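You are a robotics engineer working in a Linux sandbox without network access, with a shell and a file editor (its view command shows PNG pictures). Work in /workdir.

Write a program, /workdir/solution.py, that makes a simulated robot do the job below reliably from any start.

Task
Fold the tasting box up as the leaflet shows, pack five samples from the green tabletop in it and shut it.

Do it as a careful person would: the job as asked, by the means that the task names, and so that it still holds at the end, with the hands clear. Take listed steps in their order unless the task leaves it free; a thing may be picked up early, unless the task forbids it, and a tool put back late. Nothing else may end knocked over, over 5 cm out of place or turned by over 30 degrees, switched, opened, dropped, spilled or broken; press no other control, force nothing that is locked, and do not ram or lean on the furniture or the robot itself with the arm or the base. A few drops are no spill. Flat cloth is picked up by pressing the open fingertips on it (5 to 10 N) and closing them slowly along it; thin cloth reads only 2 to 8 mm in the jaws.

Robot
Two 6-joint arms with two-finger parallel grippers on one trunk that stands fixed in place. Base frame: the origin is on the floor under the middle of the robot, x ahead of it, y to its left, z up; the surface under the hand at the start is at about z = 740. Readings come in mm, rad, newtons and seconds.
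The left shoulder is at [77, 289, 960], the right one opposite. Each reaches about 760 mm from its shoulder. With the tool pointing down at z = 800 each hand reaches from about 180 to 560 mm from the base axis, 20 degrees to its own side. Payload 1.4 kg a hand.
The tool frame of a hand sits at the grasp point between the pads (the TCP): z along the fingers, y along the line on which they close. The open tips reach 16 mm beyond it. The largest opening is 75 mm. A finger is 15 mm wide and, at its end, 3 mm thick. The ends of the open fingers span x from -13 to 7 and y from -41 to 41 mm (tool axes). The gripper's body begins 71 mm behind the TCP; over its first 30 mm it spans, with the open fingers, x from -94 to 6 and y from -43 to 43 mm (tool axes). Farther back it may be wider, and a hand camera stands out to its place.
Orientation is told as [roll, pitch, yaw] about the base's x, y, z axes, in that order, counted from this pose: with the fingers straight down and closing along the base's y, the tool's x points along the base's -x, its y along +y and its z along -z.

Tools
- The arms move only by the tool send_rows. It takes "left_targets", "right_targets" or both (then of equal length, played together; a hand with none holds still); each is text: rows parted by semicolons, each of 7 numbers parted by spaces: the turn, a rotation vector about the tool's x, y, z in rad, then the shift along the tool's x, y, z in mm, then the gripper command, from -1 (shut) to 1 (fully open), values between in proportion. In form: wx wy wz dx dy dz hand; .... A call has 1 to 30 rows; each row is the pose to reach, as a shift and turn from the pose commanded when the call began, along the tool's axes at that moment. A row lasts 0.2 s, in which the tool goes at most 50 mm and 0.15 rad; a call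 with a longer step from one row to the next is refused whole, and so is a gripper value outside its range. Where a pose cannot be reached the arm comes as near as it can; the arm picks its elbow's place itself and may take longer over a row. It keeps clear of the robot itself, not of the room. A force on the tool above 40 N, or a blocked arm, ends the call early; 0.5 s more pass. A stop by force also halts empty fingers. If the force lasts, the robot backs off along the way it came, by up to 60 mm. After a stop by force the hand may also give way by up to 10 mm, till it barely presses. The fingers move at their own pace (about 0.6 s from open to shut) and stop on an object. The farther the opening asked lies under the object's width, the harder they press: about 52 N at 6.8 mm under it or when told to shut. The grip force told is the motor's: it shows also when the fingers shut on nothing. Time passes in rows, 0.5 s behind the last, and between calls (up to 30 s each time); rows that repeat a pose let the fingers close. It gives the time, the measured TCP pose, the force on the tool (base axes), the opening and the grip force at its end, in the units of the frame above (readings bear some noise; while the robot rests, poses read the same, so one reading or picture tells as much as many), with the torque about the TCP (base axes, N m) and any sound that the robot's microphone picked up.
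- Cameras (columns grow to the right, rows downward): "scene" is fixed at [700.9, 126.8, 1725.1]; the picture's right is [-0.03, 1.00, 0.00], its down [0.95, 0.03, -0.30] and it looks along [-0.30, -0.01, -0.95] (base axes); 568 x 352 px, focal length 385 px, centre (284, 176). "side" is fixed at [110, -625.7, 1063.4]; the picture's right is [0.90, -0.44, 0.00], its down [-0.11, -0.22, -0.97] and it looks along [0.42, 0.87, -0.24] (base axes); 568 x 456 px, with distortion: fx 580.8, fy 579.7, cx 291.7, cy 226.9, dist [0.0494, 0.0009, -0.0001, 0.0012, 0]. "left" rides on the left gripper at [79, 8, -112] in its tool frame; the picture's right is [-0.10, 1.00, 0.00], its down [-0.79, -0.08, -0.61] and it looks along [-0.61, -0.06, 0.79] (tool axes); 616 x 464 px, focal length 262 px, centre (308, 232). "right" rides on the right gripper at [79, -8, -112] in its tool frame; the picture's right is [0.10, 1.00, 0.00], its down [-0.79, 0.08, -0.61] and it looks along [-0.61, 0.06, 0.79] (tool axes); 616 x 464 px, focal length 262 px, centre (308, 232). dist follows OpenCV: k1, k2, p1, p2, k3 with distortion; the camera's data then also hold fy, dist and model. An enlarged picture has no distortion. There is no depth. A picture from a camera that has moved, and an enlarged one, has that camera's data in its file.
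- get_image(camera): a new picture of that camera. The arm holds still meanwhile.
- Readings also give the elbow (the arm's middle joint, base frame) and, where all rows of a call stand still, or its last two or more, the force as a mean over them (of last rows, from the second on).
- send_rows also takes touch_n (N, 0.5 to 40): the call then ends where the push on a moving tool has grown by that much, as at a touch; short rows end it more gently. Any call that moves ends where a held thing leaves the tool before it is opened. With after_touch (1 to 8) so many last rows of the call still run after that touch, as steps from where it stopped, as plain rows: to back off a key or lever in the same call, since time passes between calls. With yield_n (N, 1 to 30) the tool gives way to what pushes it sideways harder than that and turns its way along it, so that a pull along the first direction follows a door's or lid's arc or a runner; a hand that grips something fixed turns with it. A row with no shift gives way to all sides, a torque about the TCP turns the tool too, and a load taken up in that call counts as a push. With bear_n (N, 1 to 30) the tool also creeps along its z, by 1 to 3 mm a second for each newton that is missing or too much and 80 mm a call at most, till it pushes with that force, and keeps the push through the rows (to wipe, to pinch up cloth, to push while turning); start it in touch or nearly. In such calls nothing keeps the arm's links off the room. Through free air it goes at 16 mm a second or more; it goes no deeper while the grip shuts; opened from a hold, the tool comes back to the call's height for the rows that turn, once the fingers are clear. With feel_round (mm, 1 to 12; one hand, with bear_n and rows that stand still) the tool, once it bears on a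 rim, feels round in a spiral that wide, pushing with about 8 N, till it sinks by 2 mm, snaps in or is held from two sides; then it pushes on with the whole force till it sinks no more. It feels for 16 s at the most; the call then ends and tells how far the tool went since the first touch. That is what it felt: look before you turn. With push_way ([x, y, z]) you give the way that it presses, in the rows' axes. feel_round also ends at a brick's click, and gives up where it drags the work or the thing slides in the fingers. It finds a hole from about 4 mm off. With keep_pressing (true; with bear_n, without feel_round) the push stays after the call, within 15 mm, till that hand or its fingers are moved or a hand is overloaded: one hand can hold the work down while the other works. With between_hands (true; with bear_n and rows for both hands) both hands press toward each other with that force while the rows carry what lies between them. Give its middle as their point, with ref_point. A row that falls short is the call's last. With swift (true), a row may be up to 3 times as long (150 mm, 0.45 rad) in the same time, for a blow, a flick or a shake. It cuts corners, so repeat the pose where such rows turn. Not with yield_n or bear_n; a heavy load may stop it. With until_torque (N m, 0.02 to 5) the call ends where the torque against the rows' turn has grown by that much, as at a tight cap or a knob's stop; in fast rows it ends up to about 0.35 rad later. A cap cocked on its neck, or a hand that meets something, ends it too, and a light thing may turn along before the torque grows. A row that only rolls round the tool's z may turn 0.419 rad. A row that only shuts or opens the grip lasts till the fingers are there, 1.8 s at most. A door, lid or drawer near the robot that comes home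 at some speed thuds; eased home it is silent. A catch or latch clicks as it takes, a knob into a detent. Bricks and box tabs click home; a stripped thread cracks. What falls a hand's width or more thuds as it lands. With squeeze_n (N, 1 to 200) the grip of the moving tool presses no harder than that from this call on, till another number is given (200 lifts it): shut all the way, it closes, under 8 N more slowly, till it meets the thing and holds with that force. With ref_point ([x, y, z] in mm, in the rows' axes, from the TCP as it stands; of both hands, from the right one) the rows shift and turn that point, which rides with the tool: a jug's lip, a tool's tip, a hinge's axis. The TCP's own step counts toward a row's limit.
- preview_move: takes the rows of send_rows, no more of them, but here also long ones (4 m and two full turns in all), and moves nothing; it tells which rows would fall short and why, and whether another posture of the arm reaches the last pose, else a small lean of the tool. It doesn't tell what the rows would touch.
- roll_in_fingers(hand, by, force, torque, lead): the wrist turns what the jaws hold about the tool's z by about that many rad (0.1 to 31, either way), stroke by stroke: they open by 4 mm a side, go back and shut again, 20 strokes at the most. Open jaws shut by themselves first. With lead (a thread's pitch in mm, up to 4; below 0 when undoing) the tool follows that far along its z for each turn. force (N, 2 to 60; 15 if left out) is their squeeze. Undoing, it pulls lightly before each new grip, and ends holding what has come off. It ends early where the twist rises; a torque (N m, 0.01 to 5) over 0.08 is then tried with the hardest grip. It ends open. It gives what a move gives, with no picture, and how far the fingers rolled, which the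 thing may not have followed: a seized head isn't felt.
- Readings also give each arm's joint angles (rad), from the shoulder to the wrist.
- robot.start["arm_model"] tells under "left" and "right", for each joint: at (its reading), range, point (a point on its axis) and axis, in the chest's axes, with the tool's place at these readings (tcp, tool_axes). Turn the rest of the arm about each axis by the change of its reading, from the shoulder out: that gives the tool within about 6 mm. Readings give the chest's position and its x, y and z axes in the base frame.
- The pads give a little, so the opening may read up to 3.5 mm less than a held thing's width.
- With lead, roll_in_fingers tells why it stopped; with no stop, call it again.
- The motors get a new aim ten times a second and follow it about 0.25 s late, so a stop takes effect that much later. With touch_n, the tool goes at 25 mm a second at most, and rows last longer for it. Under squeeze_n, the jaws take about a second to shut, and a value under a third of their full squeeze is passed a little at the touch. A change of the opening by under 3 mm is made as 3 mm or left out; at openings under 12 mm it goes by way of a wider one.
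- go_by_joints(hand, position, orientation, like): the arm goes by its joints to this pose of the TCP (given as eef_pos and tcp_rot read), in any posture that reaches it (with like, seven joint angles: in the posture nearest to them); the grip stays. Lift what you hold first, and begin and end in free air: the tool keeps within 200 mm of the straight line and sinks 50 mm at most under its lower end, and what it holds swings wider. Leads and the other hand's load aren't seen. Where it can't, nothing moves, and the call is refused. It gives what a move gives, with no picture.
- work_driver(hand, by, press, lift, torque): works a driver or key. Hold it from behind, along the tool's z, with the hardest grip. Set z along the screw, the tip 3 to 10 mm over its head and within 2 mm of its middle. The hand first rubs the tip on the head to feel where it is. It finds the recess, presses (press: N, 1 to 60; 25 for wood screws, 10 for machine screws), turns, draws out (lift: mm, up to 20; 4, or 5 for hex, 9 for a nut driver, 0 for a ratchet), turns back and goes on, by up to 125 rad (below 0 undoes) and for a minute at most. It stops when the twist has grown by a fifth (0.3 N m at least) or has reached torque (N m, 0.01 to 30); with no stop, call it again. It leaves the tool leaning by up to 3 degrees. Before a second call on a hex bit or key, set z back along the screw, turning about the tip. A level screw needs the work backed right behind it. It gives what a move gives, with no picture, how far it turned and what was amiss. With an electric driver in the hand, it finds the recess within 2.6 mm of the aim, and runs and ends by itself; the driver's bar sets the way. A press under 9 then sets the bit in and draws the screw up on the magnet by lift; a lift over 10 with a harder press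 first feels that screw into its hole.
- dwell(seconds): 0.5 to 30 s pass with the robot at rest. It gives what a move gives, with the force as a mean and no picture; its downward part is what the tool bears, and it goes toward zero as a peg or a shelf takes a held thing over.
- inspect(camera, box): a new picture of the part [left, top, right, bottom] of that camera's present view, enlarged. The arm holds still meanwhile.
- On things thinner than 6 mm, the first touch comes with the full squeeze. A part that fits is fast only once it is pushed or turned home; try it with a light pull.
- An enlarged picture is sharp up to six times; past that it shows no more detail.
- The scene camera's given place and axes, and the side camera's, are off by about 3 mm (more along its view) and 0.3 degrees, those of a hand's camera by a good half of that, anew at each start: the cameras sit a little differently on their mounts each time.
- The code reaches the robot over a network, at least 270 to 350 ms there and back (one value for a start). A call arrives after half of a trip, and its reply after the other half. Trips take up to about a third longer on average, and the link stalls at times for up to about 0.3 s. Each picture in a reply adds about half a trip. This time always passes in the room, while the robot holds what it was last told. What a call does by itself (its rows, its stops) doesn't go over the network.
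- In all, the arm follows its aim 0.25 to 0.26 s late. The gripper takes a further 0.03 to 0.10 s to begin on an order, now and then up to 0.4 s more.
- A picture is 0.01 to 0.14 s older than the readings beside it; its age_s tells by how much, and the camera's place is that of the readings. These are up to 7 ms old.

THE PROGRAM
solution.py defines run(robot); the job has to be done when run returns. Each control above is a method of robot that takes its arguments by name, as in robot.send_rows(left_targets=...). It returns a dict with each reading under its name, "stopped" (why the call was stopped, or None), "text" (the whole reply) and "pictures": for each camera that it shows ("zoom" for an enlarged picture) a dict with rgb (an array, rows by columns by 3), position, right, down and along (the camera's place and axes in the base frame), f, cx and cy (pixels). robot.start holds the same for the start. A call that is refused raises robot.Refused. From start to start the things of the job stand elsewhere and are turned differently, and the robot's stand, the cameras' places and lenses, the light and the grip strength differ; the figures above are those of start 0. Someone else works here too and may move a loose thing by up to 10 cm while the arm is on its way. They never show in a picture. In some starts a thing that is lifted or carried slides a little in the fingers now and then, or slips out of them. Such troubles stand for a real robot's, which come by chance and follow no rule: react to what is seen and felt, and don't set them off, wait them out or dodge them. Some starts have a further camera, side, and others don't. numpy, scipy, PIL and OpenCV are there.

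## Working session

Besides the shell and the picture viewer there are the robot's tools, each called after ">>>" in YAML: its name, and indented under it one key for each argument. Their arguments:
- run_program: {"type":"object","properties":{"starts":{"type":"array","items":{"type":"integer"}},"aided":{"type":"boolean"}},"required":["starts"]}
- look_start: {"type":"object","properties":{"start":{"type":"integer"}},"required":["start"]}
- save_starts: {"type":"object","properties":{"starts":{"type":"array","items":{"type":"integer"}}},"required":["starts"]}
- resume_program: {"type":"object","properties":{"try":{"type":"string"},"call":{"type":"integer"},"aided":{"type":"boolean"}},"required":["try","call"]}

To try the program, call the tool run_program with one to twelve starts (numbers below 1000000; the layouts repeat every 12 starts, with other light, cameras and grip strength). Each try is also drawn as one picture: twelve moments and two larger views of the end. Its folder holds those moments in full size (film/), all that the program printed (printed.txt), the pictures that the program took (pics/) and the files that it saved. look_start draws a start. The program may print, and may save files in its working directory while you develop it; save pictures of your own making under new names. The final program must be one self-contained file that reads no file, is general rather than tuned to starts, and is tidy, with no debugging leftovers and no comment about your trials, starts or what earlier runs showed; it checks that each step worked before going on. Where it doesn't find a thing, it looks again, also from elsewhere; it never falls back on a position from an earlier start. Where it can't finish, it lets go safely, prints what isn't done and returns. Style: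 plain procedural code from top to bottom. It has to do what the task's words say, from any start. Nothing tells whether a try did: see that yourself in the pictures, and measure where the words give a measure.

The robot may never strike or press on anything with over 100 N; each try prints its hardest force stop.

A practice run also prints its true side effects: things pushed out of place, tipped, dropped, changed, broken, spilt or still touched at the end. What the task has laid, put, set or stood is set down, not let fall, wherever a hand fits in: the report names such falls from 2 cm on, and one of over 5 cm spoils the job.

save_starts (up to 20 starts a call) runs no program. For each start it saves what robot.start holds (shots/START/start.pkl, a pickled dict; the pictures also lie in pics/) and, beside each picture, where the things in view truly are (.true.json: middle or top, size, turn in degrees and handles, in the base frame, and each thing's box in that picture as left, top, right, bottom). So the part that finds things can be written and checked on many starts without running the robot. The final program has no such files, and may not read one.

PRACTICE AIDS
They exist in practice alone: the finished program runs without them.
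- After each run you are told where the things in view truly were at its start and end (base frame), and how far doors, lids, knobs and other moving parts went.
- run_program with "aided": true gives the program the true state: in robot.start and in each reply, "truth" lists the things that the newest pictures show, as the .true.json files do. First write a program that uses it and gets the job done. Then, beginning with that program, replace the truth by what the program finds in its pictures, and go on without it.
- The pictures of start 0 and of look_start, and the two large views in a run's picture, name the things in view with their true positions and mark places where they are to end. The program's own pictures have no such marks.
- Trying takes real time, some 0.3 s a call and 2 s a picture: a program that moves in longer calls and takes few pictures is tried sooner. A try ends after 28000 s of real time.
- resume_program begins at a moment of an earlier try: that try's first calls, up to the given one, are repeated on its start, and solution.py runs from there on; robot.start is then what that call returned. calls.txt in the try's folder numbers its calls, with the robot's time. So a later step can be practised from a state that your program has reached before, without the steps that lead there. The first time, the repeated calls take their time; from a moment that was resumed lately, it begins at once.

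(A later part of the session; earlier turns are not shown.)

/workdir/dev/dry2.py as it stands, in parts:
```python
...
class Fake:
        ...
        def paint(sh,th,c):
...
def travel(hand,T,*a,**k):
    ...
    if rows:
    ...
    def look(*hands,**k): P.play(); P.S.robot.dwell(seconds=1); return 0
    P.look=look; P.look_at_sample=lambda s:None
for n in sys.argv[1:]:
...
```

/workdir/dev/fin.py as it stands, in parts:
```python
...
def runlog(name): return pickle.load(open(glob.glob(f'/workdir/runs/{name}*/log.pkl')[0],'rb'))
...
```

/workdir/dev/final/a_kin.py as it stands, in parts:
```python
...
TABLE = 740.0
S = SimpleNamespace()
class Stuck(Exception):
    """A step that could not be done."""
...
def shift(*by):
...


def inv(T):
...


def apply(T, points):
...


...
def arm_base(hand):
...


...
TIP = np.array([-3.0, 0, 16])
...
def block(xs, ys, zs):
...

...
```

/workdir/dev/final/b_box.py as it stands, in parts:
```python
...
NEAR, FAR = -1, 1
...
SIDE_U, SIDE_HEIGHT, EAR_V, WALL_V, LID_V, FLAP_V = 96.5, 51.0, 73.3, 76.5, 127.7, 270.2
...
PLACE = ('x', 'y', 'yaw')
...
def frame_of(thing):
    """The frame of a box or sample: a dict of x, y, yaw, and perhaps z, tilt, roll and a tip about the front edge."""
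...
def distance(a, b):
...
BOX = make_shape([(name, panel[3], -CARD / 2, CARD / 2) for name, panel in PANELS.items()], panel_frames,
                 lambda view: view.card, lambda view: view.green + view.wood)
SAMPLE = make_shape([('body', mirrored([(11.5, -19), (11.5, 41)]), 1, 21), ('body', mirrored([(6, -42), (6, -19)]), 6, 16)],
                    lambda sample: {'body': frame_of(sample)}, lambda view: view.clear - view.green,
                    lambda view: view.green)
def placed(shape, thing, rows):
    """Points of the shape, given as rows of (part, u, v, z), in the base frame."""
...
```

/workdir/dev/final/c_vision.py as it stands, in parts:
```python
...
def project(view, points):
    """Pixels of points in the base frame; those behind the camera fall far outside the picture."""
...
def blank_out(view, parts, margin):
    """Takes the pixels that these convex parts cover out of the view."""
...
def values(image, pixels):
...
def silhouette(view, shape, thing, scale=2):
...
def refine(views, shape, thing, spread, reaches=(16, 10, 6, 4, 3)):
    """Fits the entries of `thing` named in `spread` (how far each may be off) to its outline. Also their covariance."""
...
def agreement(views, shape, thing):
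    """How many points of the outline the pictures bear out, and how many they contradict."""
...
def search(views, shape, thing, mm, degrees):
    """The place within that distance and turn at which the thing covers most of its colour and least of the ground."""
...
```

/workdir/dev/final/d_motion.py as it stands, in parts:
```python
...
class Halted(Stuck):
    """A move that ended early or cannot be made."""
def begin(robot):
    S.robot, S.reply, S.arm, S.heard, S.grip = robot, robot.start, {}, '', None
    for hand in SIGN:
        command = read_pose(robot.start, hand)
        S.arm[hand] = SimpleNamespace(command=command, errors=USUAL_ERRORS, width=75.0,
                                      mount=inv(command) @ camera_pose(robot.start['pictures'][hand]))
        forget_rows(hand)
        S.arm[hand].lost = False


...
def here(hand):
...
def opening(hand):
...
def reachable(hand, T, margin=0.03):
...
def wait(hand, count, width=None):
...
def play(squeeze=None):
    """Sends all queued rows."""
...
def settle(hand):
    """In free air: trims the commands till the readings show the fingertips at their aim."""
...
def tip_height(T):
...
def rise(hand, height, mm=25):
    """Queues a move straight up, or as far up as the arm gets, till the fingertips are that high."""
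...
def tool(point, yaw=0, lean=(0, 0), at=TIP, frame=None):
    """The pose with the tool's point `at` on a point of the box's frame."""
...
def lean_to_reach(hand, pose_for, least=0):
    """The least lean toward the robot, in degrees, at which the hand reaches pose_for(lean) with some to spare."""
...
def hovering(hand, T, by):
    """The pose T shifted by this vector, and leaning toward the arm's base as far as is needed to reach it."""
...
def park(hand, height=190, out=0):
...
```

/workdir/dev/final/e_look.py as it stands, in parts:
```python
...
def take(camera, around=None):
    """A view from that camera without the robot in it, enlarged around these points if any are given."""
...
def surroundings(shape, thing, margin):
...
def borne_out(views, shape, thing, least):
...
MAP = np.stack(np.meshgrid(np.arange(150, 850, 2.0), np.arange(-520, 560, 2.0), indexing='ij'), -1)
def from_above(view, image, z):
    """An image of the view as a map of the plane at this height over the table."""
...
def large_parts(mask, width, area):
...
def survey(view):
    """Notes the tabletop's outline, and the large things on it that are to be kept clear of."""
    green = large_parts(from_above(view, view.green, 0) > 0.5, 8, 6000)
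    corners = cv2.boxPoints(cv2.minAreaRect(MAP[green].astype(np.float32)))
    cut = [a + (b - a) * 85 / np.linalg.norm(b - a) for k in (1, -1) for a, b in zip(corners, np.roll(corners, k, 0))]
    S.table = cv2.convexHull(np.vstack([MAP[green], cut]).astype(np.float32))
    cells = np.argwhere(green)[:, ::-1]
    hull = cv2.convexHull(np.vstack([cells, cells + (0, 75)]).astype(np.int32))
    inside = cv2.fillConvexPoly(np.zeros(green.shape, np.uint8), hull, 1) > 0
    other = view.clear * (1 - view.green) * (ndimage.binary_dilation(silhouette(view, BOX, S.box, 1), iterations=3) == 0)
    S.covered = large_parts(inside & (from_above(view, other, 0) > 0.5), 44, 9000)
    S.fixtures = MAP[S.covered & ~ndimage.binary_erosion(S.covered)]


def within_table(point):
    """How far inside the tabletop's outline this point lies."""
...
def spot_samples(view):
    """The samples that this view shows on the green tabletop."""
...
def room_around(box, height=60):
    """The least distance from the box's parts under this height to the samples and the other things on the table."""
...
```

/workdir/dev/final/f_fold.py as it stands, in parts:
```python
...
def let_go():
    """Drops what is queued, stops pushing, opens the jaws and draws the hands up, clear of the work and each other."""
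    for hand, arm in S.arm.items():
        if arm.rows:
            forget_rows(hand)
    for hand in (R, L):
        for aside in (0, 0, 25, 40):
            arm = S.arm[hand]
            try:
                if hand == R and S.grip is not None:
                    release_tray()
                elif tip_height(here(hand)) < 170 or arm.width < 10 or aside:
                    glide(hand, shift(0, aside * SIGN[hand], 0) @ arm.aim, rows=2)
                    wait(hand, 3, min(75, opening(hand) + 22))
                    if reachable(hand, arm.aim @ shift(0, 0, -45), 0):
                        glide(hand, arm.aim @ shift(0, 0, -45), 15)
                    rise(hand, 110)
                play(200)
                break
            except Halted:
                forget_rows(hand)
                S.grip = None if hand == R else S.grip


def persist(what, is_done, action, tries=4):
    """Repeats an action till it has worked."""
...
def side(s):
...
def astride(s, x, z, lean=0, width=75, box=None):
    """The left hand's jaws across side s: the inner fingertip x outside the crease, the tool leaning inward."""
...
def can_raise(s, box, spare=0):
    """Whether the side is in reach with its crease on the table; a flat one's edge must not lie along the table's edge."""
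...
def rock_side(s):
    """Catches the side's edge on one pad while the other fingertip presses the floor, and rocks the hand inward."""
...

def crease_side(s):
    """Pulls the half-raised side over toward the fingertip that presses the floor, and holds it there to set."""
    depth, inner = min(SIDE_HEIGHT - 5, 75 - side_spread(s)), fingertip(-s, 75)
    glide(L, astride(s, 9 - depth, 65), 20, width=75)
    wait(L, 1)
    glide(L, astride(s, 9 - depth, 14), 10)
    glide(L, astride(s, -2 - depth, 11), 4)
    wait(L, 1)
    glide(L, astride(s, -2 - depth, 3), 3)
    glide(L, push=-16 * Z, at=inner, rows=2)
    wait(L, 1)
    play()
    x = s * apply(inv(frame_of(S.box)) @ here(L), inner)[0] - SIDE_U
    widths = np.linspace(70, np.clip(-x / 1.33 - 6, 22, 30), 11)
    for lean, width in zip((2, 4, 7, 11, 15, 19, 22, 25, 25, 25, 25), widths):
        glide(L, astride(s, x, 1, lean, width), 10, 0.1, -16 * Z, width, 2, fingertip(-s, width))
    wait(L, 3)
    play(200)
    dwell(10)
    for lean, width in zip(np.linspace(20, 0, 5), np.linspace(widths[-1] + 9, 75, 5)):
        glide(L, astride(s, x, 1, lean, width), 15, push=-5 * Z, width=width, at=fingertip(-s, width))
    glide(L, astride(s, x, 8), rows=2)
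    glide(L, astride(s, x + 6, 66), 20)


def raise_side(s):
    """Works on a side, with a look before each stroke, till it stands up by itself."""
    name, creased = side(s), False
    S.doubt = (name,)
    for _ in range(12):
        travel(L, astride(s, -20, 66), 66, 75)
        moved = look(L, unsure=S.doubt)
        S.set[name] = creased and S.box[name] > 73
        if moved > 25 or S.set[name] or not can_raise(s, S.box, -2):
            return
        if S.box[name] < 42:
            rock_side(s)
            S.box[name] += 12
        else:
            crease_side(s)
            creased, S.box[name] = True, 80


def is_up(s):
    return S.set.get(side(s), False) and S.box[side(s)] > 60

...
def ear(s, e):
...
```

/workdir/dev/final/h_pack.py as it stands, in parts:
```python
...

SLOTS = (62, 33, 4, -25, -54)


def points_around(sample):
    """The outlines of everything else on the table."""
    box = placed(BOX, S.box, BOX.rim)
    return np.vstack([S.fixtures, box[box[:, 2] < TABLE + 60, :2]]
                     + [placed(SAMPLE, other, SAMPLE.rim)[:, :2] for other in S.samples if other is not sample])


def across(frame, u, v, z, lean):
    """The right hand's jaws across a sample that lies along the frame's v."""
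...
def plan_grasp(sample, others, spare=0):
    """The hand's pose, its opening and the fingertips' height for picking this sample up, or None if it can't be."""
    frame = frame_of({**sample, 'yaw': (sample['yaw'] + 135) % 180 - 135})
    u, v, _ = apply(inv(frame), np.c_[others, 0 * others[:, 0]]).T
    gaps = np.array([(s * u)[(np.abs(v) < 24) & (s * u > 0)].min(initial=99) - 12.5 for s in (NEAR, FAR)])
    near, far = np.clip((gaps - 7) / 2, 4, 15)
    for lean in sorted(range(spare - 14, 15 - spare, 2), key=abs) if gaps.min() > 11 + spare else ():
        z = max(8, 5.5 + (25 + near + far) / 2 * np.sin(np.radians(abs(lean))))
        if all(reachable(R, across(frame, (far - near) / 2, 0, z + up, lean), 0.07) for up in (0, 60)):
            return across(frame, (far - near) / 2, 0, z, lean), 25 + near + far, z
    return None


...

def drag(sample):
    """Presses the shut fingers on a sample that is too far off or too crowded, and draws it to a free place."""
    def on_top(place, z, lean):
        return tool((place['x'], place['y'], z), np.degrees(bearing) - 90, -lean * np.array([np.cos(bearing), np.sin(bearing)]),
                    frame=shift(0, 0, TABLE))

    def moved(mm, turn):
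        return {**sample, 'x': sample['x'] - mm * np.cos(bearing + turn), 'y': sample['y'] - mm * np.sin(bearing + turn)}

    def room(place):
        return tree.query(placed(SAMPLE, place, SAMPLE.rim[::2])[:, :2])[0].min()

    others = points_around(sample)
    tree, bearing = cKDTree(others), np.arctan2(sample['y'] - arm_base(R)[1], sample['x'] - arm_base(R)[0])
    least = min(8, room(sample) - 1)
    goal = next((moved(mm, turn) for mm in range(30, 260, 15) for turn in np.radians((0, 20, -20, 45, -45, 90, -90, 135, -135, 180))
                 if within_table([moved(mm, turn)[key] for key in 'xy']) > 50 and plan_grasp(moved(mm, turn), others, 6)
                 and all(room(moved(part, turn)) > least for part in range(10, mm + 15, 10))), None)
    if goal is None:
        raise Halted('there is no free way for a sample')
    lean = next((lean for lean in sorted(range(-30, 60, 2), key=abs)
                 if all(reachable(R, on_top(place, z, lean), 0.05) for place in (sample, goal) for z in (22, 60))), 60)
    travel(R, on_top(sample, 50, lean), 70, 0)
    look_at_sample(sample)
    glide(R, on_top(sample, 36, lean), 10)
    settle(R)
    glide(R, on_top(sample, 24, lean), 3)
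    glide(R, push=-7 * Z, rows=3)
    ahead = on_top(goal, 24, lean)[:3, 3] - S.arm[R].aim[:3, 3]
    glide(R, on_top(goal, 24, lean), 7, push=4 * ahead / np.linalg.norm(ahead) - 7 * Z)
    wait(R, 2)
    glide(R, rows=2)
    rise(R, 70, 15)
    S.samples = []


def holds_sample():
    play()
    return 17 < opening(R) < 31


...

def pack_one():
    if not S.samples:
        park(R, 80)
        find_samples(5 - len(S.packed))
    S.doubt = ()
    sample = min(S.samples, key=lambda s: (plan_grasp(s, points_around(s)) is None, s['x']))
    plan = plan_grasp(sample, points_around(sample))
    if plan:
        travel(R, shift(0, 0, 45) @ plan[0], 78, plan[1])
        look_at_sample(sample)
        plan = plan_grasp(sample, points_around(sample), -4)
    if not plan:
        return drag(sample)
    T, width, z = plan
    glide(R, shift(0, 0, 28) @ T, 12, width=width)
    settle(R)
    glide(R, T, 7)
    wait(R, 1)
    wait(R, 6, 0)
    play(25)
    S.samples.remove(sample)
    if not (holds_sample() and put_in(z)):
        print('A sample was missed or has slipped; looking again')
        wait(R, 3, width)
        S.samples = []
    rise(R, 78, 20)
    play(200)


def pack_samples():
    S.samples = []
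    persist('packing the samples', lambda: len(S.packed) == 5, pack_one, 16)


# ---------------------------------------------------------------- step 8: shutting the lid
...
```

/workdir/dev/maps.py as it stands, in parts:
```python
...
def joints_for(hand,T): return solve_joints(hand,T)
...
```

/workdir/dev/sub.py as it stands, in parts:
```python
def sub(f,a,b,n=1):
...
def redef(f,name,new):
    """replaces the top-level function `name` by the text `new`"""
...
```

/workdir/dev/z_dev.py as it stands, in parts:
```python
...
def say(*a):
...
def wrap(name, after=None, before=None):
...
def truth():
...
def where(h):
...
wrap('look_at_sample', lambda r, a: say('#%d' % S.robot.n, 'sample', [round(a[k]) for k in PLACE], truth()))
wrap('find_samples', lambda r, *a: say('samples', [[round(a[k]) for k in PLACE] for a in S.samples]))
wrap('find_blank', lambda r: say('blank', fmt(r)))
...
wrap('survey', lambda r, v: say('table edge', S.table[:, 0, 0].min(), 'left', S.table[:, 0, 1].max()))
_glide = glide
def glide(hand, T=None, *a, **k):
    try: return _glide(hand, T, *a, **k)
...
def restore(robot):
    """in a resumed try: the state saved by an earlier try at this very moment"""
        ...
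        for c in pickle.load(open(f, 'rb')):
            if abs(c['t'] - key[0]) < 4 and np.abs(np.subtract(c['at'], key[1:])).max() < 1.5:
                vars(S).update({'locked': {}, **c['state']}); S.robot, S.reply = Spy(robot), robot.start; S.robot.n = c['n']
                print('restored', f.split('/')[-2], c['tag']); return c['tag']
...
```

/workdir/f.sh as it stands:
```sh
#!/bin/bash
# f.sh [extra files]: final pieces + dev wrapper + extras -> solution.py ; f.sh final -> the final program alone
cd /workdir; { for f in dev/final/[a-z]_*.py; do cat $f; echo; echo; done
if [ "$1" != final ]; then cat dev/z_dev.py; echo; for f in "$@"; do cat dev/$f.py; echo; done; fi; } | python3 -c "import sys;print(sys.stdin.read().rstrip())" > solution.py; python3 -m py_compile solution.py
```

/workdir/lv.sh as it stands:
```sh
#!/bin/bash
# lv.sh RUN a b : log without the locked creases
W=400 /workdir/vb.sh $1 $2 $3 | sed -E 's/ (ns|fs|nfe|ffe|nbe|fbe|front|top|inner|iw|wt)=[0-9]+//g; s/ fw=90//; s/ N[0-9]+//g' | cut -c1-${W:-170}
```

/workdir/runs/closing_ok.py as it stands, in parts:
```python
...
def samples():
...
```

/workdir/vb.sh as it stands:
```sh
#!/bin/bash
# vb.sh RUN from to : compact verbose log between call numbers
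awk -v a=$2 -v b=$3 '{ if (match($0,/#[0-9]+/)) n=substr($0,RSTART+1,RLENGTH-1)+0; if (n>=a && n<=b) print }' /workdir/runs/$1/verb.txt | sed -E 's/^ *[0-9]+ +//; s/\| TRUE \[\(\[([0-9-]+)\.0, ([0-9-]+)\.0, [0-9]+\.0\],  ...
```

```bash
cd /workdir; cat > /tmp/e.py <<'EOF'
exec(open('dev/sub.py').read())
# ---- far side to its stop
sub('f','def crease_side(s):','def crease_side(s, further):')
sub('f','widths = np.linspace(70, np.clip(-x / 1.33 - 6, 22, 30), 11)','widths = np.linspace(70, np.clip(-x / 1.33 - 6, 22, 30) - further, 11)')
redef('f','raise_side','''
def raise_side(s):
    """Works on a side, with a look before each stroke, till it stands up by itself.

    The far one has to stand the steeper, since no hand holds it while the front wall is rolled over its ear."""
    name, creases = side(s), 0
    S.doubt = (name,)
    for _ in range(14):
        travel(L, astride(s, -20, 66), 66, 75)
        moved = look(L, unsure=S.doubt)
        S.set[name] = creases > 0 and S.box[name] > (77.5 if s == FAR and creases < 5 else 73)
        if moved > 25 or S.set[name] or not can_raise(s, S.box, -2):
            return
        if S.box[name] < 42:
            rock_side(s)
            S.box[name] += 12
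        else:
            crease_side(s, min(6, 3.5 * creases - 3.5) if creases else 0)
            creases, S.box[name] = creases + 1, 80
''')
# ---- a carried sample is put back, never let fall
sub('d',"S.robot, S.reply, S.arm, S.heard, S.grip = robot, robot.start, {}, '', None","S.robot, S.reply, S.arm, S.heard, S.grip, S.picked = robot, robot.start, {}, '', None, None")
sub('f','''            try:
                if hand == R and S.grip is not None:
''','''            try:
                if hand == R and S.picked is not None:
                    put_back()
                if hand == R and S.grip is not None:
''')
# ---- the box is no sample
redef('e','find_samples','''
def without_box(view):
    """The view with the box taken out of it as well."""
    keep = ndimage.distance_transform_edt(silhouette(view, BOX, S.box, 1) == 0) > 6
    return SimpleNamespace(**{**vars(view), 'clear': np.where(keep, view.clear, view.green + view.card)})


def find_samples(count):
    """Looks for that many samples on the tabletop: by the scene camera and, if one is missing, by the right hand's too."""
    S.samples, views = [], []
    for spot in (None, (330, -200), (430, -120), (400, -330), (360, -40)):
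        if spot:
            travel(R, tool((*spot, 230), 0, (-30, 0), frame=shift(0, 0, TABLE)), 230)
        for view in [take('scene', block((200, 760), (-380, 80), [TABLE]))] + ([take(R)] if spot else []):
            views.append(without_box(view))
            for sample in spot_samples(views[-1]):
                if all(distance(sample, other) > 20 for other in S.samples):
                    S.samples.append(sample)
        if len(S.samples) >= count:
            break
    return views
''')
sub('e','''    S.fixtures = MAP[S.covered & ~ndimage.binary_erosion(S.covered)]
''','''    S.fixtures = MAP[S.covered & ~ndimage.binary_erosion(S.covered)]
    ground = from_above(view, view.green + silhouette(view, BOX, S.box, 1), 6) > 0.5
    S.open_table = ndimage.binary_erosion(ndimage.binary_closing(ground, np.ones((3, 3)), 10), iterations=2) & inside
''')
redef('h','points_around','''
def in_tray(u):
    x, y, _ = apply(frame_of(S.box), (u, 2, 0))
    return dict(x=x, y=y, yaw=S.box['yaw'])


def points_around(sample):
    """The outlines of everything else on the table and in the tray."""
    box, others = placed(BOX, S.box, BOX.rim), [other for other in S.samples if other is not sample]
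    return np.vstack([S.fixtures, box[box[:, 2] < TABLE + 60, :2]]
                     + [placed(SAMPLE, other, SAMPLE.rim)[:, :2] for other in others + [in_tray(u) for u in S.packed]])
''')
sub('h','SLOTS = (62, 33, 4, -25, -54)\n\n\n','')
redef('h','look_at_sample','''
def lies_in_tray(sample):
    u, v, _ = apply(inv(frame_of(S.box)), (sample['x'], sample['y'], 0))
    return abs(u) < SIDE_U and abs(v) < WALL_V


def tray_view():
    """The right hand's view of the tray, with card for the ground and without the samples that are packed."""
    view = take(R)
    blank_out(view, [placed(SAMPLE, in_tray(u + 3), SAMPLE.rim) for u in S.packed], 3)
    view.green = view.green + view.card
    return view


def fit_sample(view, near):
    found = refine([view], SAMPLE, near, dict(x=8, y=8, yaw=8), (10, 6, 4, 3))[0]
    return found if borne_out([view], SAMPLE, found, 12) else None


def look_at_sample(sample):
    """Sets the sample's place right by the right hand's camera."""
    view = tray_view() if lies_in_tray(sample) else take(R)
    found = fit_sample(view, search([view], SAMPLE, sample, 16, 12))
    if not found:
        S.samples = []
        raise Halted('the sample is not where it was')
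    sample.update(found)


def look_into_tray():
    """Looks for a sample that has slipped into the tray. It is to be set down anew, unless the jaws don't fit round it."""
    travel(R, tool((-35, -10, 130), 0, (-10, 0)), 130, 75)
    view = tray_view()
    guesses = [search([view], SAMPLE, {**in_tray(u), 'yaw': S.box['yaw'] + turn}, 30, 45) for u in (-45, 0, 45) for turn in (0, 90)]
    fits = [fit_sample(view, {**guess, 'yaw': guess['yaw'] + turn}) for guess in guesses for turn in (0, 180)]
    sample = max((fit for fit in fits if fit and lies_in_tray(fit)), default=None,
                 key=lambda fit: np.subtract(*agreement([view], SAMPLE, fit)))
    if sample and plan_grasp(sample, points_around(sample), -4):
        S.samples.append(sample)
    elif sample:
        S.packed.append(apply(inv(frame_of(S.box)), (sample['x'], sample['y'], 0))[0])
    return sample is not None


def dislodge(views):
    """Sweeps the shut fingers through whatever stands or leans on the open tabletop, so that it comes to lie flat."""
    def swept(heading, mm, up=0):
        point = foot + mm * np.array([np.cos(np.radians(heading)), np.sin(np.radians(heading))])
        return hovering(R, tool((*point, height), (heading + 90) % 180 - 90, (-15, 0), frame=shift(0, 0, TABLE)), up * Z)

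    def room(heading):
        return (tree.query([apply(swept(heading, mm), TIP)[:2] for mm in (-50, -25, 25, 50, 100)])[0].min()
                * all(reachable(R, swept(heading, mm, up)) for mm in (-50, 35) for up in (0, 60)))

    votes = sum(from_above(view, view.clear - 3 * view.green - view.card, 6) for view in views)
    labels = ndimage.label(large_parts(S.open_table & (votes > 1.5), 4, 120))[0]
    if not labels.any():
        raise Stuck('a sample was not found')
    foot, tree = MAP[labels == 1 + np.bincount(labels.ravel())[1:].argmax()].mean(0), cKDTree(points_around(None))
    S.sweeps += 1
    height = 36 if S.sweeps % 2 else 12
    heading = max(range(0, 360, 15), key=room)
    travel(R, swept(heading, -50, 60), 110, 0)
    glide(R, swept(heading, -50), 15)
    settle(R)
    glide(R, swept(heading, 35), 8)
    rise(R, 110, 15)
''')
redef('h','drag','''
def drag(sample):
    """Presses the shut fingers on a sample that is too far off or too crowded, and draws it to a free place."""
    def on_top(place, z):
        def leant(lean, z):
            point = (place['x'], place['y']) + max(0, lean) / 5 * outward
            return tool((*point, z), np.degrees(bearing) - 90, -lean * outward, frame=shift(0, 0, TABLE))

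        return leant(next((lean for lean in sorted(range(-30, 64), key=abs)
                           if all(reachable(R, leant(lean, z), 0.05) for z in (22, 50))), 64), z)

    def moved(mm, turn):
        return {**sample, 'x': sample['x'] - mm * np.cos(bearing + turn), 'y': sample['y'] - mm * np.sin(bearing + turn)}

    def room(place):
        return tree.query(placed(SAMPLE, place, SAMPLE.rim[::2])[:, :2])[0].min()

    others = points_around(sample)
    tree, bearing = cKDTree(others), np.arctan2(sample['y'] - arm_base(R)[1], sample['x'] - arm_base(R)[0])
    least, outward = min(8, room(sample) - 1), np.array([np.cos(bearing), np.sin(bearing)])
    ways = ((mm, turn) for mm in range(30, 260, 15) for turn in np.radians((0, 20, -20, 45, -45, 90, -90, 135, -135, 180)))
    length, turn = next(((mm, turn) for mm, turn in ways if within_table([moved(mm, turn)[key] for key in 'xy']) > 50
                         and plan_grasp(moved(mm, turn), others, 6)
                         and all(room(moved(part, turn)) > least for part in range(10, mm + 15, 10))), (0, 0))
    if not length:
        S.samples = []
        raise Halted('there is no free way for a sample')
    travel(R, on_top(sample, 50), 70, 0)
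    look_at_sample(sample)
    glide(R, on_top(sample, 36), 10)
    settle(R)
    glide(R, on_top(sample, 24), 3)
    glide(R, push=-7 * Z, rows=3)
    for mm in range(15, length + 1, 15):
        wait(R, 1)
        play()
        if tip_height(here(R)) < 11:
            break
        glide(R, on_top(moved(mm, turn), 24), 6, push=-np.array([4 * np.cos(bearing + turn), 4 * np.sin(bearing + turn), 7]))
    wait(R, 2)
    glide(R, rows=2)
    rise(R, 80, 15)
    play()
    S.samples = []
''')
redef('h','put_in','''
def put_back():
    """Sets a sample that is still in the fingers down where it was picked up."""
    T, S.picked = S.picked, None
    if holds_sample():
        travel(R, shift(0, 0, 25) @ T, 78)
        glide(R, shift(0, 0, 3) @ T, 6)
        wait(R, 2)


def box_has_moved():
    """Whether the scene camera sees the table where the box should be."""
    view = take('scene', surroundings(BOX, S.box, 30))
    pixels = project(view, placed(BOX, S.box, BOX.inside))
    return values(BOX.is_ground(view), pixels).sum() > 0.09 * values(view.clear, pixels).sum()


def put_in(z):
    """Lowers the sample into the farthest free place in the tray, and lets go. Tells whether it was held till then."""
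    def at(u, z):
        lean = lean_to_reach(R, lambda lean: across(frame_of(S.box), slot, 2, 80, lean), slot // 12)
        return across(frame_of(S.box), u, 2, z, lean)

    slot = max(range(62, -62, -1), key=lambda u: min([29] + [max(taken - u, u - taken - 10) for taken in S.packed]))
    for _ in range(2):
        travel(R, at(slot - 8, 76), 76)
        if not holds_sample() or not box_has_moved():
            break
        travel(R, tool((0, -250, 78), 90, (0, -22)), 78)
        look()
    if not holds_sample():
        return False
    travel(R, at(slot - 8, 76), 76)
    glide(R, at(slot - 8, 40), 14)
    settle(R)
    glide(R, at(slot - 8, z + 4), 6)
    if not holds_sample():
        return False
    glide(R, at(slot, z + 4), 4)
    wait(R, 1)
    wait(R, 3, 31)
    S.packed.append(slot)
    return True
''')
redef('h','pack_one','''
def take_stock():
    """Finds the samples that are still to be packed, wherever they have got to."""
    park(R, 80)
    look()
    missing = 5 - len(S.packed)
    views = find_samples(missing)
    if len(S.samples) < missing and not look_into_tray() and not S.samples:
        dislodge(views)


def pack_one():
    S.doubt = ()
    if not S.samples:
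        return take_stock()
    sample = min(S.samples, key=lambda s: (not lies_in_tray(s), plan_grasp(s, points_around(s)) is None, s['x']))
    plan = plan_grasp(sample, points_around(sample), -4 * lies_in_tray(sample))
    if plan:
        travel(R, shift(0, 0, 45) @ plan[0], 78, plan[1])
        if not lies_in_tray(sample):
            look()
        look_at_sample(sample)
        plan = plan_grasp(sample, points_around(sample), -4 - 3 * lies_in_tray(sample))
    if not plan:
        return drag(sample)
    T, width, z = plan
    glide(R, shift(0, 0, 28) @ T, 12, width=width)
    settle(R)
    glide(R, T, 7)
    wait(R, 1)
    wait(R, 6, 0)
    play(25)
    rest, S.samples, S.picked = [other for other in S.samples if other is not sample], [], T
    if holds_sample() and put_in(z):
        S.samples = rest
    else:
        print('A sample was missed or has slipped; looking again')
        wait(R, 3, min(width, opening(R) + 12))
    S.picked = None
    rise(R, 78, 20)
    play(200)
''')
redef('h','pack_samples','''
def pack_samples():
    S.samples, S.sweeps = [], 0
    persist('packing the samples', lambda: len(S.packed) == 5, pack_one, 28)
''')
EOF
python3 /tmp/e.py; grep -n "find_samples\|S.picked" dev/final/*.py dev/z_dev.py dev/dry2.py; W=250 ./lv.sh 061_start15 360 425 | grep "look \|pack_one\|checkp" | sed 's/ \[(.*//' | cut -c1-150
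```

```text
dev/final/d_motion.py:16:    S.robot, S.reply, S.arm, S.heard, S.grip, S.picked = robot, robot.start, {}, '', None, None
dev/final/e_look.py:174:def find_samples(count):
dev/final/f_fold.py:12:                if hand == R and S.picked is not None:
dev/final/g_lid.py:151:    find_samples(5)
dev/final/h_pack.py:153:    T, S.picked = S.picked, None
dev/final/h_pack.py:200:    views = find_samples(missing)
dev/final/h_pack.py:226:    rest, S.samples, S.picked = [other for other in S.samples if other is not sample], [], T
dev/final/h_pack.py:232:    S.picked = None
dev/final/i_run.py:7:    find_samples(5)
dev/final/i_run.py:16:    find_samples(5)
dev/z_dev.py:67:wrap('find_samples', lambda r, *a: say('samples', [[round(a[k]) for k in PLACE] for a in S.samples]))
dev/z_dev.py:113:    S.box, S.set, S.doubt, S.locked, S.packed = find_blank(), {}, (), {}, []; survey(S.overview); find_samples(5)
#365 look moved 4: back=40 flap=53 nw=101 fw=93 x=423 y=96 yaw=-1 |419,98,0 bw=39
#366 checkpoint r[-42 -75 79] e[5 0 1] F[0 -1 -4] w35.4 |419,98,0
#375 pack_one r[-12 -157 7] e[0 1 -1] F[0 -1 3] w24.6 |419,98,0
#378 look r moved 0: back=38 flap=55 nw=101 fw=94 x=423 y=96 yaw=-0 |419,98,0
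#382 pack_one r[67 2 79] e[5 0 1] F[-3 -1 -4] w31.3 |419,98,0
#389 pack_one r[65 -171 10] e[1 -1 2] F[1 1 4] w24.6 |419,97,0
#392 look r moved 4: back=36 flap=61 nw=101 fw=95 x=427 y=96 yaw=0 |419,97,0
#397 pack_one r[39 3 79] e[6 1 1] F[-2 -1 -3] w31.1 |419,97,0
#404 pack_one r[111 -170 9] e[3 -2 1] F[3 2 5] w24.6 |419,97,0
#407 look r moved 4: back=37 flap=54 nw=101 fw=94 x=424 y=94 yaw=0 |419,97,0
#413 pack_one r[9 1 72] e[5 -1 -6] F[-3 -2 -4] w31.3 |419,97,0
#420 pack_one r[177 -165 15] e[2 -2 3] F[-1 -2 3] w26 |419,97,0
#423 look r moved 26: back=36 flap=58 nw=101 fw=94 x=402 y=107 yaw=-9 |395,110,-9
```

```bash
cd /workdir; W=250 ./lv.sh 061_start15 414 423 | sed 's/ \[(.*754, -9[0-9]),/ ../' | cut -c1-170; cat > /tmp/q.py <<'EOF'
exec(open('dev/fin.py').read())
D=runlog('061_start15'); lg=D['log']; st=[c for c in D['snap'] if c['tag']=='pack_samples'][0]['state']; vars(S).update(st)
e=[e for e in lg if e['n']==420][0]; a=S.arm[R]; a.command,a.aim,a.slip,a.push=e['arm']['right']; a.rows=[]; a.lost=False; S.reply=e['r']; a.joints=joints_for(R,a.aim)[0]
goal=[e for e in lg if e['n']==421][0]['arm']['right'][1]
g=glide
def glide(h,T=None,*k,**kk):
    g(h,T,*k,**kk); print(apply(inv(frame_of(S.box))@T,TIP).round().astype(int),len(a.rows),end='; ')
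travel(R,goal,78)
EOF
python3 /tmp/q.py
```

```text
#414 look_at_sample r[172 -174 42] e[-3 -13 -16] F[-12 -5 1] w55.2 |419,97,0 [(492, 97, 754, -85), (462, 104, 754, -86), (427, 98, 754, -89), (596, -65, 751, -109), (719,
#415 sample [600, -70, -19] |419,97,0 [(492, 97, 754, -85), (462, 104, 754, -86), (427, 98, 754, -89), (596, -65, 751, -109), (719, 3, 751, -88)]
#416 settle r[178 -169 38] e[3 -6 -2] F[1 1 2] w55.2 |419,97,0 [(492, 97, 754, -85), (462, 104, 754, -86), (427, 98, 754, -89), (596, -65, 751, -109), (719, 3, 751, -88)]
#417 settle r[174 -160 38] e[-1 4 -2] F[7 3 1] w55.2 |419,97,0 [(492, 97, 754, -85), (462, 104, 754, -86), (427, 98, 754, -89), (596, -65, 751, -109), (719, 3, 751, -88)]
#418 settle r[172 -161 38] e[-3 3 -3] F[4 2 -2] w55.2 |419,97,0 [(492, 97, 754, -85), (462, 104, 754, -86), (427, 98, 754, -89), (596, -65, 751, -109), (719, 3, 751, -88)
#419 settle r[175 -167 37] e[0 -4 -3] F[-6 -1 0] w55.2 |419,97,0 [(492, 97, 754, -85), (462, 104, 754, -86), (427, 98, 754, -89), (596, -65, 751, -109), (719, 3, 751, -88
#420 pack_one r[177 -165 15] e[2 -2 3] F[-1 -2 3] w26 |419,97,0 [(492, 97, 754, -85), (462, 104, 754, -86), (427, 98, 754, -89), (599, -66, 751, -106), (719, 3, 751, -88)
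#421 holds_sample r[-35 2 72] e[-2 0 -6] F[9 10 -1] w25.5 |395,110,-9 .. (382, 101, 805, -85), (719, 3, 751, -88)]
#423 look r moved 26: back=36 flap=58 nw=101 fw=94 x=402 y=107 yaw=-9 |395,110,-9 .. (379, 102, 806, -85), (719, 3, 751, -88)]
[ 180 -163   78] 4; [ 154 -132   78] 5; [ 127 -104   78] 6; [ 98 -78  78] 7; [ 67 -55  78] 8; [ 35 -34  78] 9; [  2 -16  78] 10; [-31  -1  78] 11; 
```

```bash
cd /workdir; cat > /tmp/e.py <<'EOF'
exec(open('dev/sub.py').read())
sub('h','''    for _ in range(2):
        travel(R, at(slot - 8, 76), 76)
        if not holds_sample() or not box_has_moved():
            break
        travel(R, tool((0, -250, 78), 90, (0, -22)), 78)
        look()
    if not holds_sample():
        return False
    travel(R, at(slot - 8, 76), 76)
    glide(R, at(slot - 8, 40), 14)
''','''    rise(R, z + 72, 18)
    wait(R, 2)
    for checked in range(3):
        travel(R, at(slot - 8, z + 70), z + 70)
        if not holds_sample():
            return False
        if checked == 2 or not box_has_moved():
            break
        travel(R, hovering(R, S.picked, 75 * Z), z + 70)
        look()
        if S.picked is None:
            return False
    glide(R, at(slot - 8, z + 32), 14)
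''')
sub('h','0.07) for up in (0, 60))','0.07) for up in (0, 70))')
sub('/workdir/dev/z_dev.py',"vars(S).update({'locked': {}, **c['state']})","vars(S).update({'locked': {}, 'picked': None, **c['state']})")
sub('/workdir/dev/z_dev.py',"def _glide_","def _glide_") if 0 else None
sub('/workdir/dev/z_dev.py',"_glide = glide\n","wrap('box_has_moved', lambda r: r and say('BOX HAS MOVED'))\nwrap('look_into_tray', lambda r: say('#%d' % S.robot.n, 'in tray', r, S.packed, [[round(a[k]) for k in PLACE] for a in S.samples], truth()))\nwrap('dislodge', lambda r, v: say('dislodged', S.sweeps))\n_glide = glide\n")
EOF
python3 /tmp/e.py; ./f.sh; cat d12.sh; grep -n "sample\|pack" dev/dry2.py | head -30
```

```text
#!/bin/bash
# dry run on several starts (default all 12), two at a time
cd /workdir; a=(${@:-0 1 2 3 4 5 6 7 8 9 10 11}); h=$(( (${#a[@]}+1)/2 )); : > /tmp/d2
V=1 python3 dev/dry2.py ${a[@]:0:$h} > /tmp/d1 2>&1 &
[ ${#a[@]} -gt 1 ] && V=1 python3 dev/dry2.py ${a[@]:$h} > /tmp/d2 2>&1; wait
cat /tmp/d1 /tmp/d2 | grep -v "^ *[0-9]* *#\|====\|blank x\|samples \[\|table edge\|place.*fs=" | grep -v "~~~\|^$\|^  File\|^    " | cut -c1-300 | awk '!s[$0]++' | head -36
14:        s.samples=[dict(x=x,y=y,yaw=w+90) for x,y,w in sorted({(*x['centre'][:2],x['yaw']) for x in tr if x['name']=='sample'})]
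38:                    if 'pack' in P.STEP and s.w[h]<1 and s.sq==200 and not s.held:
39:                        for x in s.samples:
43:                    elif s.w[h]<1 and tip[2]<760 and 'pack' in P.STEP: s.held=next((x for x in s.samples if np.hypot(x['x']-tip[0],x['y']-tip[1])<25),None)
64:        for x in s.samples: paint(P.SAMPLE,x,(110,30,30))
87:    P.look=look; P.look_at_sample=lambda s:None
```

```bash
cd /workdir; sed -n 36,50p dev/dry2.py; sed -n 78,92p dev/dry2.py; ./d12.sh 0 3 5 6 10 2
```

```text
                if h=='right':
                    tip=P.apply(T[h],P.TIP)
                    if 'pack' in P.STEP and s.w[h]<1 and s.sq==200 and not s.held:
                        for x in s.samples:
                            if tip[2]<768 and np.hypot(x['x']-tip[0],x['y']-tip[1])<15: x.update(x=tip[0],y=tip[1])
                    elif s.held and s.w[h]>26: s.held.update(x=tip[0],y=tip[1]); s.held=None
                    elif s.held: s.held.update(x=tip[0],y=tip[1])
                    elif s.w[h]<1 and tip[2]<760 and 'pack' in P.STEP: s.held=next((x for x in s.samples if np.hypot(x['x']-tip[0],x['y']-tip[1])<25),None)
            prev=T
            if i%2==0 or i==len(R[h])-1:
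                d,zb,zf=shape.clearance(T,s.w); s.note('hands',d,48 if 'wing' in P.STEP else 22); s.note('body height',min(zb.values()),12)
        s.T=T; s.t+=.2*len(R[h])+.85
        return s.reply(**({'heard':'click, click'} if k.get('squeeze_n')==24 else {}))
    def go_by_joints(s,hand,position,orientation,**k):
        s.T[hand]=P.pose(Rot.from_euler('xyz',orientation).as_matrix()@P.DOWN,position);return s.reply()
    n=len(P.S.arm[hand].rows); z0=P.tip_height(P.S.arm[hand].aim); _travel(hand,T,*a,**k)
    if not hasattr(P.S,'set'): return
    pts=np.vstack([P.placed(P.BOX,P.S.box,P.BOX.rim),P.placed(P.BOX,P.S.box,P.BOX.inside)])
    rows=P.S.arm[hand].rows[n:]
    if rows:
        g=[hand_gap(*r,pts) for r in rows]; P.FAKE.note(hand+' box from '+sys._getframe(1).f_code.co_name,min(g),min(10,g[0]-2))
P.travel=travel
if not os.environ.get('LOOK'):
    def look(*hands,**k): P.play(); P.S.robot.dwell(seconds=1); return 0
    P.look=look; P.look_at_sample=lambda s:None
for n in sys.argv[1:]:
    vars(P.S).clear(); P.LOG.clear(); P.VERB.clear(); P.SNAP.clear()
    f=Fake(int(n)); P.FAKE=f; t=time.time(); P.run(f); print('== start',n,'time %.0f calls %d pics %d cpu %.0f'%(f.t,f.n,f.np,time.time()-t),f.worst)
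    if os.environ.get('V'): print('\n'.join(P.VERB))
reached END rs#4 tei#82 ff#118 rbw#134 fwaf#154 ps#188 sl#244 wall 24
== start 0 time 739 calls 260 pics 11 cpu 24 {}
reached END rs#4 tei#91 ff#127 rbw#144 fwaf#164 ps#198 sl#262 wall 28
== start 3 time 775 calls 278 pics 11 cpu 28 {}
   5 place x=425 y=210 yaw=16 room 28
reached END rs#4 tei#92 ff#128 rbw#145 fwaf#165 ps#199 sl#257 wall 27
== start 5 time 770 calls 273 pics 11 cpu 27 {}
   5 place x=425 y=160 yaw=20 room 126
reached END rs#4 tei#86 ff#117 rbw#133 fwaf#153 ps#187 sl#245 wall 26
== start 6 time 748 calls 261 pics 11 cpu 26 {}
   5 place x=395 y=210 yaw=-1 room 32
reached END rs#4 tei#91 ff#127 rbw#144 fwaf#164 ps#198 sl#257 wall 27
== start 10 time 767 calls 273 pics 11 cpu 27 {}
   5 place x=415 y=160 yaw=6 room 30
reached END rs#4 tei#87 ff#118 rbw#134 fwaf#154 ps#188 sl#236 wall 25
== start 2 time 716 calls 252 pics 10 cpu 25 {}
```

```bash
cd /workdir; cat > dev/x.py <<'EOF'
# experiment: staged drops, to practise the recovery
_put_in, _count = put_in, [0]
def put_in(z):
    _count[0] += 1
    seed = int(abs(sum(S.robot.start['left_eef_pos'])) * 10); rng = np.random.default_rng(seed + _count[0])
    mode = {2: seed % 3, 5: 3 + seed // 3 % 2}.get(_count[0]) if len(S.packed) < 4 or _count[0] < 5 else None
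    if len(S.packed) == 4 and not getattr(S, 'staged', 0): S.staged, mode = 1, 3 + seed // 3 % 2
    elif mode is not None and mode > 2: mode = None
    if mode is None: return _put_in(z)
    u = 54 - 29 * len(S.packed); rise(R, 80); B = frame_of(S.box)
    if mode == 0: T = tool((u + rng.uniform(-25, 0), rng.uniform(-20, 10), 78), 90 + rng.uniform(-20, 20), (-5, -22))
    if mode == 1: T = tool((u + 20, -125, 78), 90 + rng.uniform(-30, 30), (-5, -22))
    if mode == 2: T = tool((u, -68 + rng.uniform(-10, 15), 78), 90, (-5, -22))
    if mode == 3: T = tool((u, -45, 75), 90, (-5, 20))
    if mode == 4:
        T = next((P for P in (tool((a, -290, 66), 90, (-b, 66)) for b in (0, 15, 30) for a in (0, -50, 40)) if reachable(R, P) and room_around({**S.box, 'y': S.box['y'] - 110}) > 0 and within_table(P[:2, 3]) > 30
                  and cKDTree(S.fixtures).query(P[:2, 3])[0] > 60), tool((u, 0, 78), 90, (-5, -22)))
    travel(R, T, 110 if mode > 2 else 80); wait(R, 2); play()
    if mode == 3: glide(R, shift(0, 0, -28) @ T, 8); wait(R, 2)
    wait(R, 4, 40); rise(R, 120); wait(R, 3, 0); play(); print('STAGED', mode, end=' '); say('STAGED', mode, truth())
    return False
EOF
./f.sh x; ./d12.sh 0 4 | tail -12
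```

```text
STAGED 0 A sample was missed or has slipped; looking again
STUCK in pack_samples a sample was not found rs#4 tei#82 ff#118 rbw#134 fwaf#154 ps#188
== start 0 time 753 calls 291 pics 39 cpu 37 {}
 603 STAGED 0 
 750 STUCK a sample was not found
STAGED 1 A sample was missed or has slipped; looking again
packing the samples: the right hand cannot reach there; looking again
reached END rs#4 tei#87 ff#118 rbw#134 fwaf#154 ps#188 sl#257 wall 26
== start 4 time 767 calls 273 pics 12 cpu 26 {}
 604 STAGED 1 
```

```bash
cd /workdir; sed -n 53,68p dev/dry2.py | cut -c1-220; grep -h "UNREACH\|in tray\|STAGED" /tmp/d1 /tmp/d2 | cut -c1-250
```

```text
        p=dict(s.start['pictures'][camera]); H,W=p['rgb'].shape[:2]; s.np+=1; s.t+=.5
        if camera in P.SIGN:
            C=s.T[camera]@s.mount[camera]; p.update(position=C[:3,3],right=C[:3,0],down=C[:3,1],along=C[:3,2])
        if box:
            z=W/(box[2]-box[0]); p.update(f=p['f']*z,cx=(p['cx']-box[0])*z,cy=(p['cy']-box[1])*z)
        v=P.SimpleNamespace(camera=P.camera_pose(p),f=p['f'],centre=np.array([p['cx'],p['cy']])-.5,card=np.zeros((H,W)))
        px=np.stack(np.meshgrid(np.arange(W),np.arange(H)),-1).reshape(-1,2); g=P.on_plane(v,px,0).reshape(H,W,3)
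        I=np.zeros((H,W,3))+(150,105,85); I[(g[...,0]>EDGE[s.k])&(g[...,0]<900)&(g[...,1]<400)&(g[...,1]>-600)]=(130,165,130)
        I[(g[...,0]>FOOT[s.k])&(g[...,0]<900)&(g[...,1]<350)&(g[...,1]>-60)]=(220,220,220)
        def paint(sh,th,c):
            m=cv2.resize(P.silhouette(v,sh,th).astype(np.float32),(W,H),interpolation=cv2.INTER_AREA)[...,None]; I[:]=I*(1-m)+m*c
        for x in s.samples: paint(P.SAMPLE,x,(110,30,30))
        paint(P.BOX,getattr(P.S,'box',s.box),(195,165,120))
        p['rgb']=(I*np.exp([P.S.lens[camera].cast[0],0,-P.S.lens[camera].cast[1]])).clip(0,255).astype(np.uint8)
        return s.reply(pictures={'zoom' if box else camera:p})
    def inspect(s,camera,box): return s.get_image(camera,box)
STAGED 0 A sample was missed or has slipped; looking again
 603 STAGED 0 
 629 #224 in tray False [62] [[503, -108, 3], [548, -96, -3], [621, -151, 15]] 
 704 #264 in tray False [62, 33, 4] [[579, -161, 15]] 
 750 #290 in tray False [62, 33, 4, -25] [] 
STAGED 1 A sample was missed or has slipped; looking again
 604 STAGED 1 
```

```bash
cd /workdir; python3 - <<'EOF'
exec(open('dev/sub.py').read())
sub('dev/dry2.py',"""(195,165,120))
""","""(195,165,120))
        for x in s.samples:
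            if hasattr(P.S,'box') and P.lies_in_tray(x): paint(P.SAMPLE,x,(110,30,30))
""")
sub('dev/x.py',"    travel(R, T, 110 if","    if not reachable(R, T): print('skipped', mode); return _put_in(z)\n    travel(R, T, 110 if")
EOF
./f.sh x; ./d12.sh 0 4 1 2 7 8| cut -c1-150; grep -h "UNREACH\|in tray\|STAGED" /tmp/d1 /tmp/d2 | grep -v missed| cut -c1-150
```

```text
STAGED 0 A sample was missed or has slipped; looking again
STAGED 4 A sample was missed or has slipped; looking again
reached END rs#4 tei#82 ff#118 rbw#134 fwaf#154 ps#188 sl#277 wall 32
== start 0 time 805 calls 293 pics 22 cpu 32 {('pack_samples', 'body height'): (2, 261)}
 603 STAGED 0 
 723 STAGED 4 
skipped 3
reached END rs#4 tei#87 ff#118 rbw#134 fwaf#154 ps#188 sl#236 wall 22
== start 4 time 722 calls 252 pics 10 cpu 22 {}
reached END rs#4 tei#87 ff#118 rbw#134 fwaf#154 ps#188 sl#236 wall 21
== start 1 time 715 calls 252 pics 10 cpu 21 {}
 108 place ns=80 x=395 y=170 yaw=0 room 27
STAGED 1 A sample was missed or has slipped; looking again
reached END rs#4 tei#87 ff#118 rbw#134 fwaf#154 ps#188 sl#256 wall 24
== start 2 time 765 calls 272 pics 12 cpu 24 {('pack_samples', 'body height'): (2, 241)}
 602 STAGED 1 
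 683 STAGED 4 
reached END rs#4 tei#87 ff#118 rbw#134 fwaf#154 ps#188 sl#247 wall 23
== start 7 time 749 calls 263 pics 11 cpu 23 {('turn_ears_in', 'right leaflet'): (6, 89), ('pack_samples', 'body height'): (2, 231)}
 667 STAGED 4 
reached END rs#4 tei#92 ff#128 rbw#144 fwaf#164 ps#198 sl#257 wall 24
== start 8 time 771 calls 273 pics 11 cpu 24 {('pack_samples', 'body height'): (2, 241)}
   5 place x=395 y=160 yaw=-5 room 70
 690 STAGED 4 
 603 STAGED 0 
 629 #224 in tray True [62] [[503, -108, 3], [548, -96, -3], [621, -151, 15], [441, 67, 4]] 
 723 STAGED 4 
 602 STAGED 1 
 683 STAGED 4 
 667 STAGED 4 
 690 STAGED 4 
```

```bash
cd /workdir; python3 - <<'EOF'
exec(open('dev/sub.py').read())
sub('dev/x.py',"    if mode == 3: T = tool((u, -45, 75), 90, (-5, 20))","    if mode == 3: T = tool((u, -45, 75), 90, (-lean_to_reach(R, lambda b: tool((u, -45, 110), 90, (-b, 20))), 20))")
EOF
./f.sh x; ./d12.sh 4 | cut -c1-150
```

```text
STAGED 1 A sample was missed or has slipped; looking again
STAGED 3 A sample was missed or has slipped; looking again
reached END rs#4 tei#87 ff#118 rbw#134 fwaf#154 ps#188 sl#261 wall 26
== start 4 time 767 calls 277 pics 20 cpu 26 {}
 604 STAGED 1 
 688 STAGED 3 
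```

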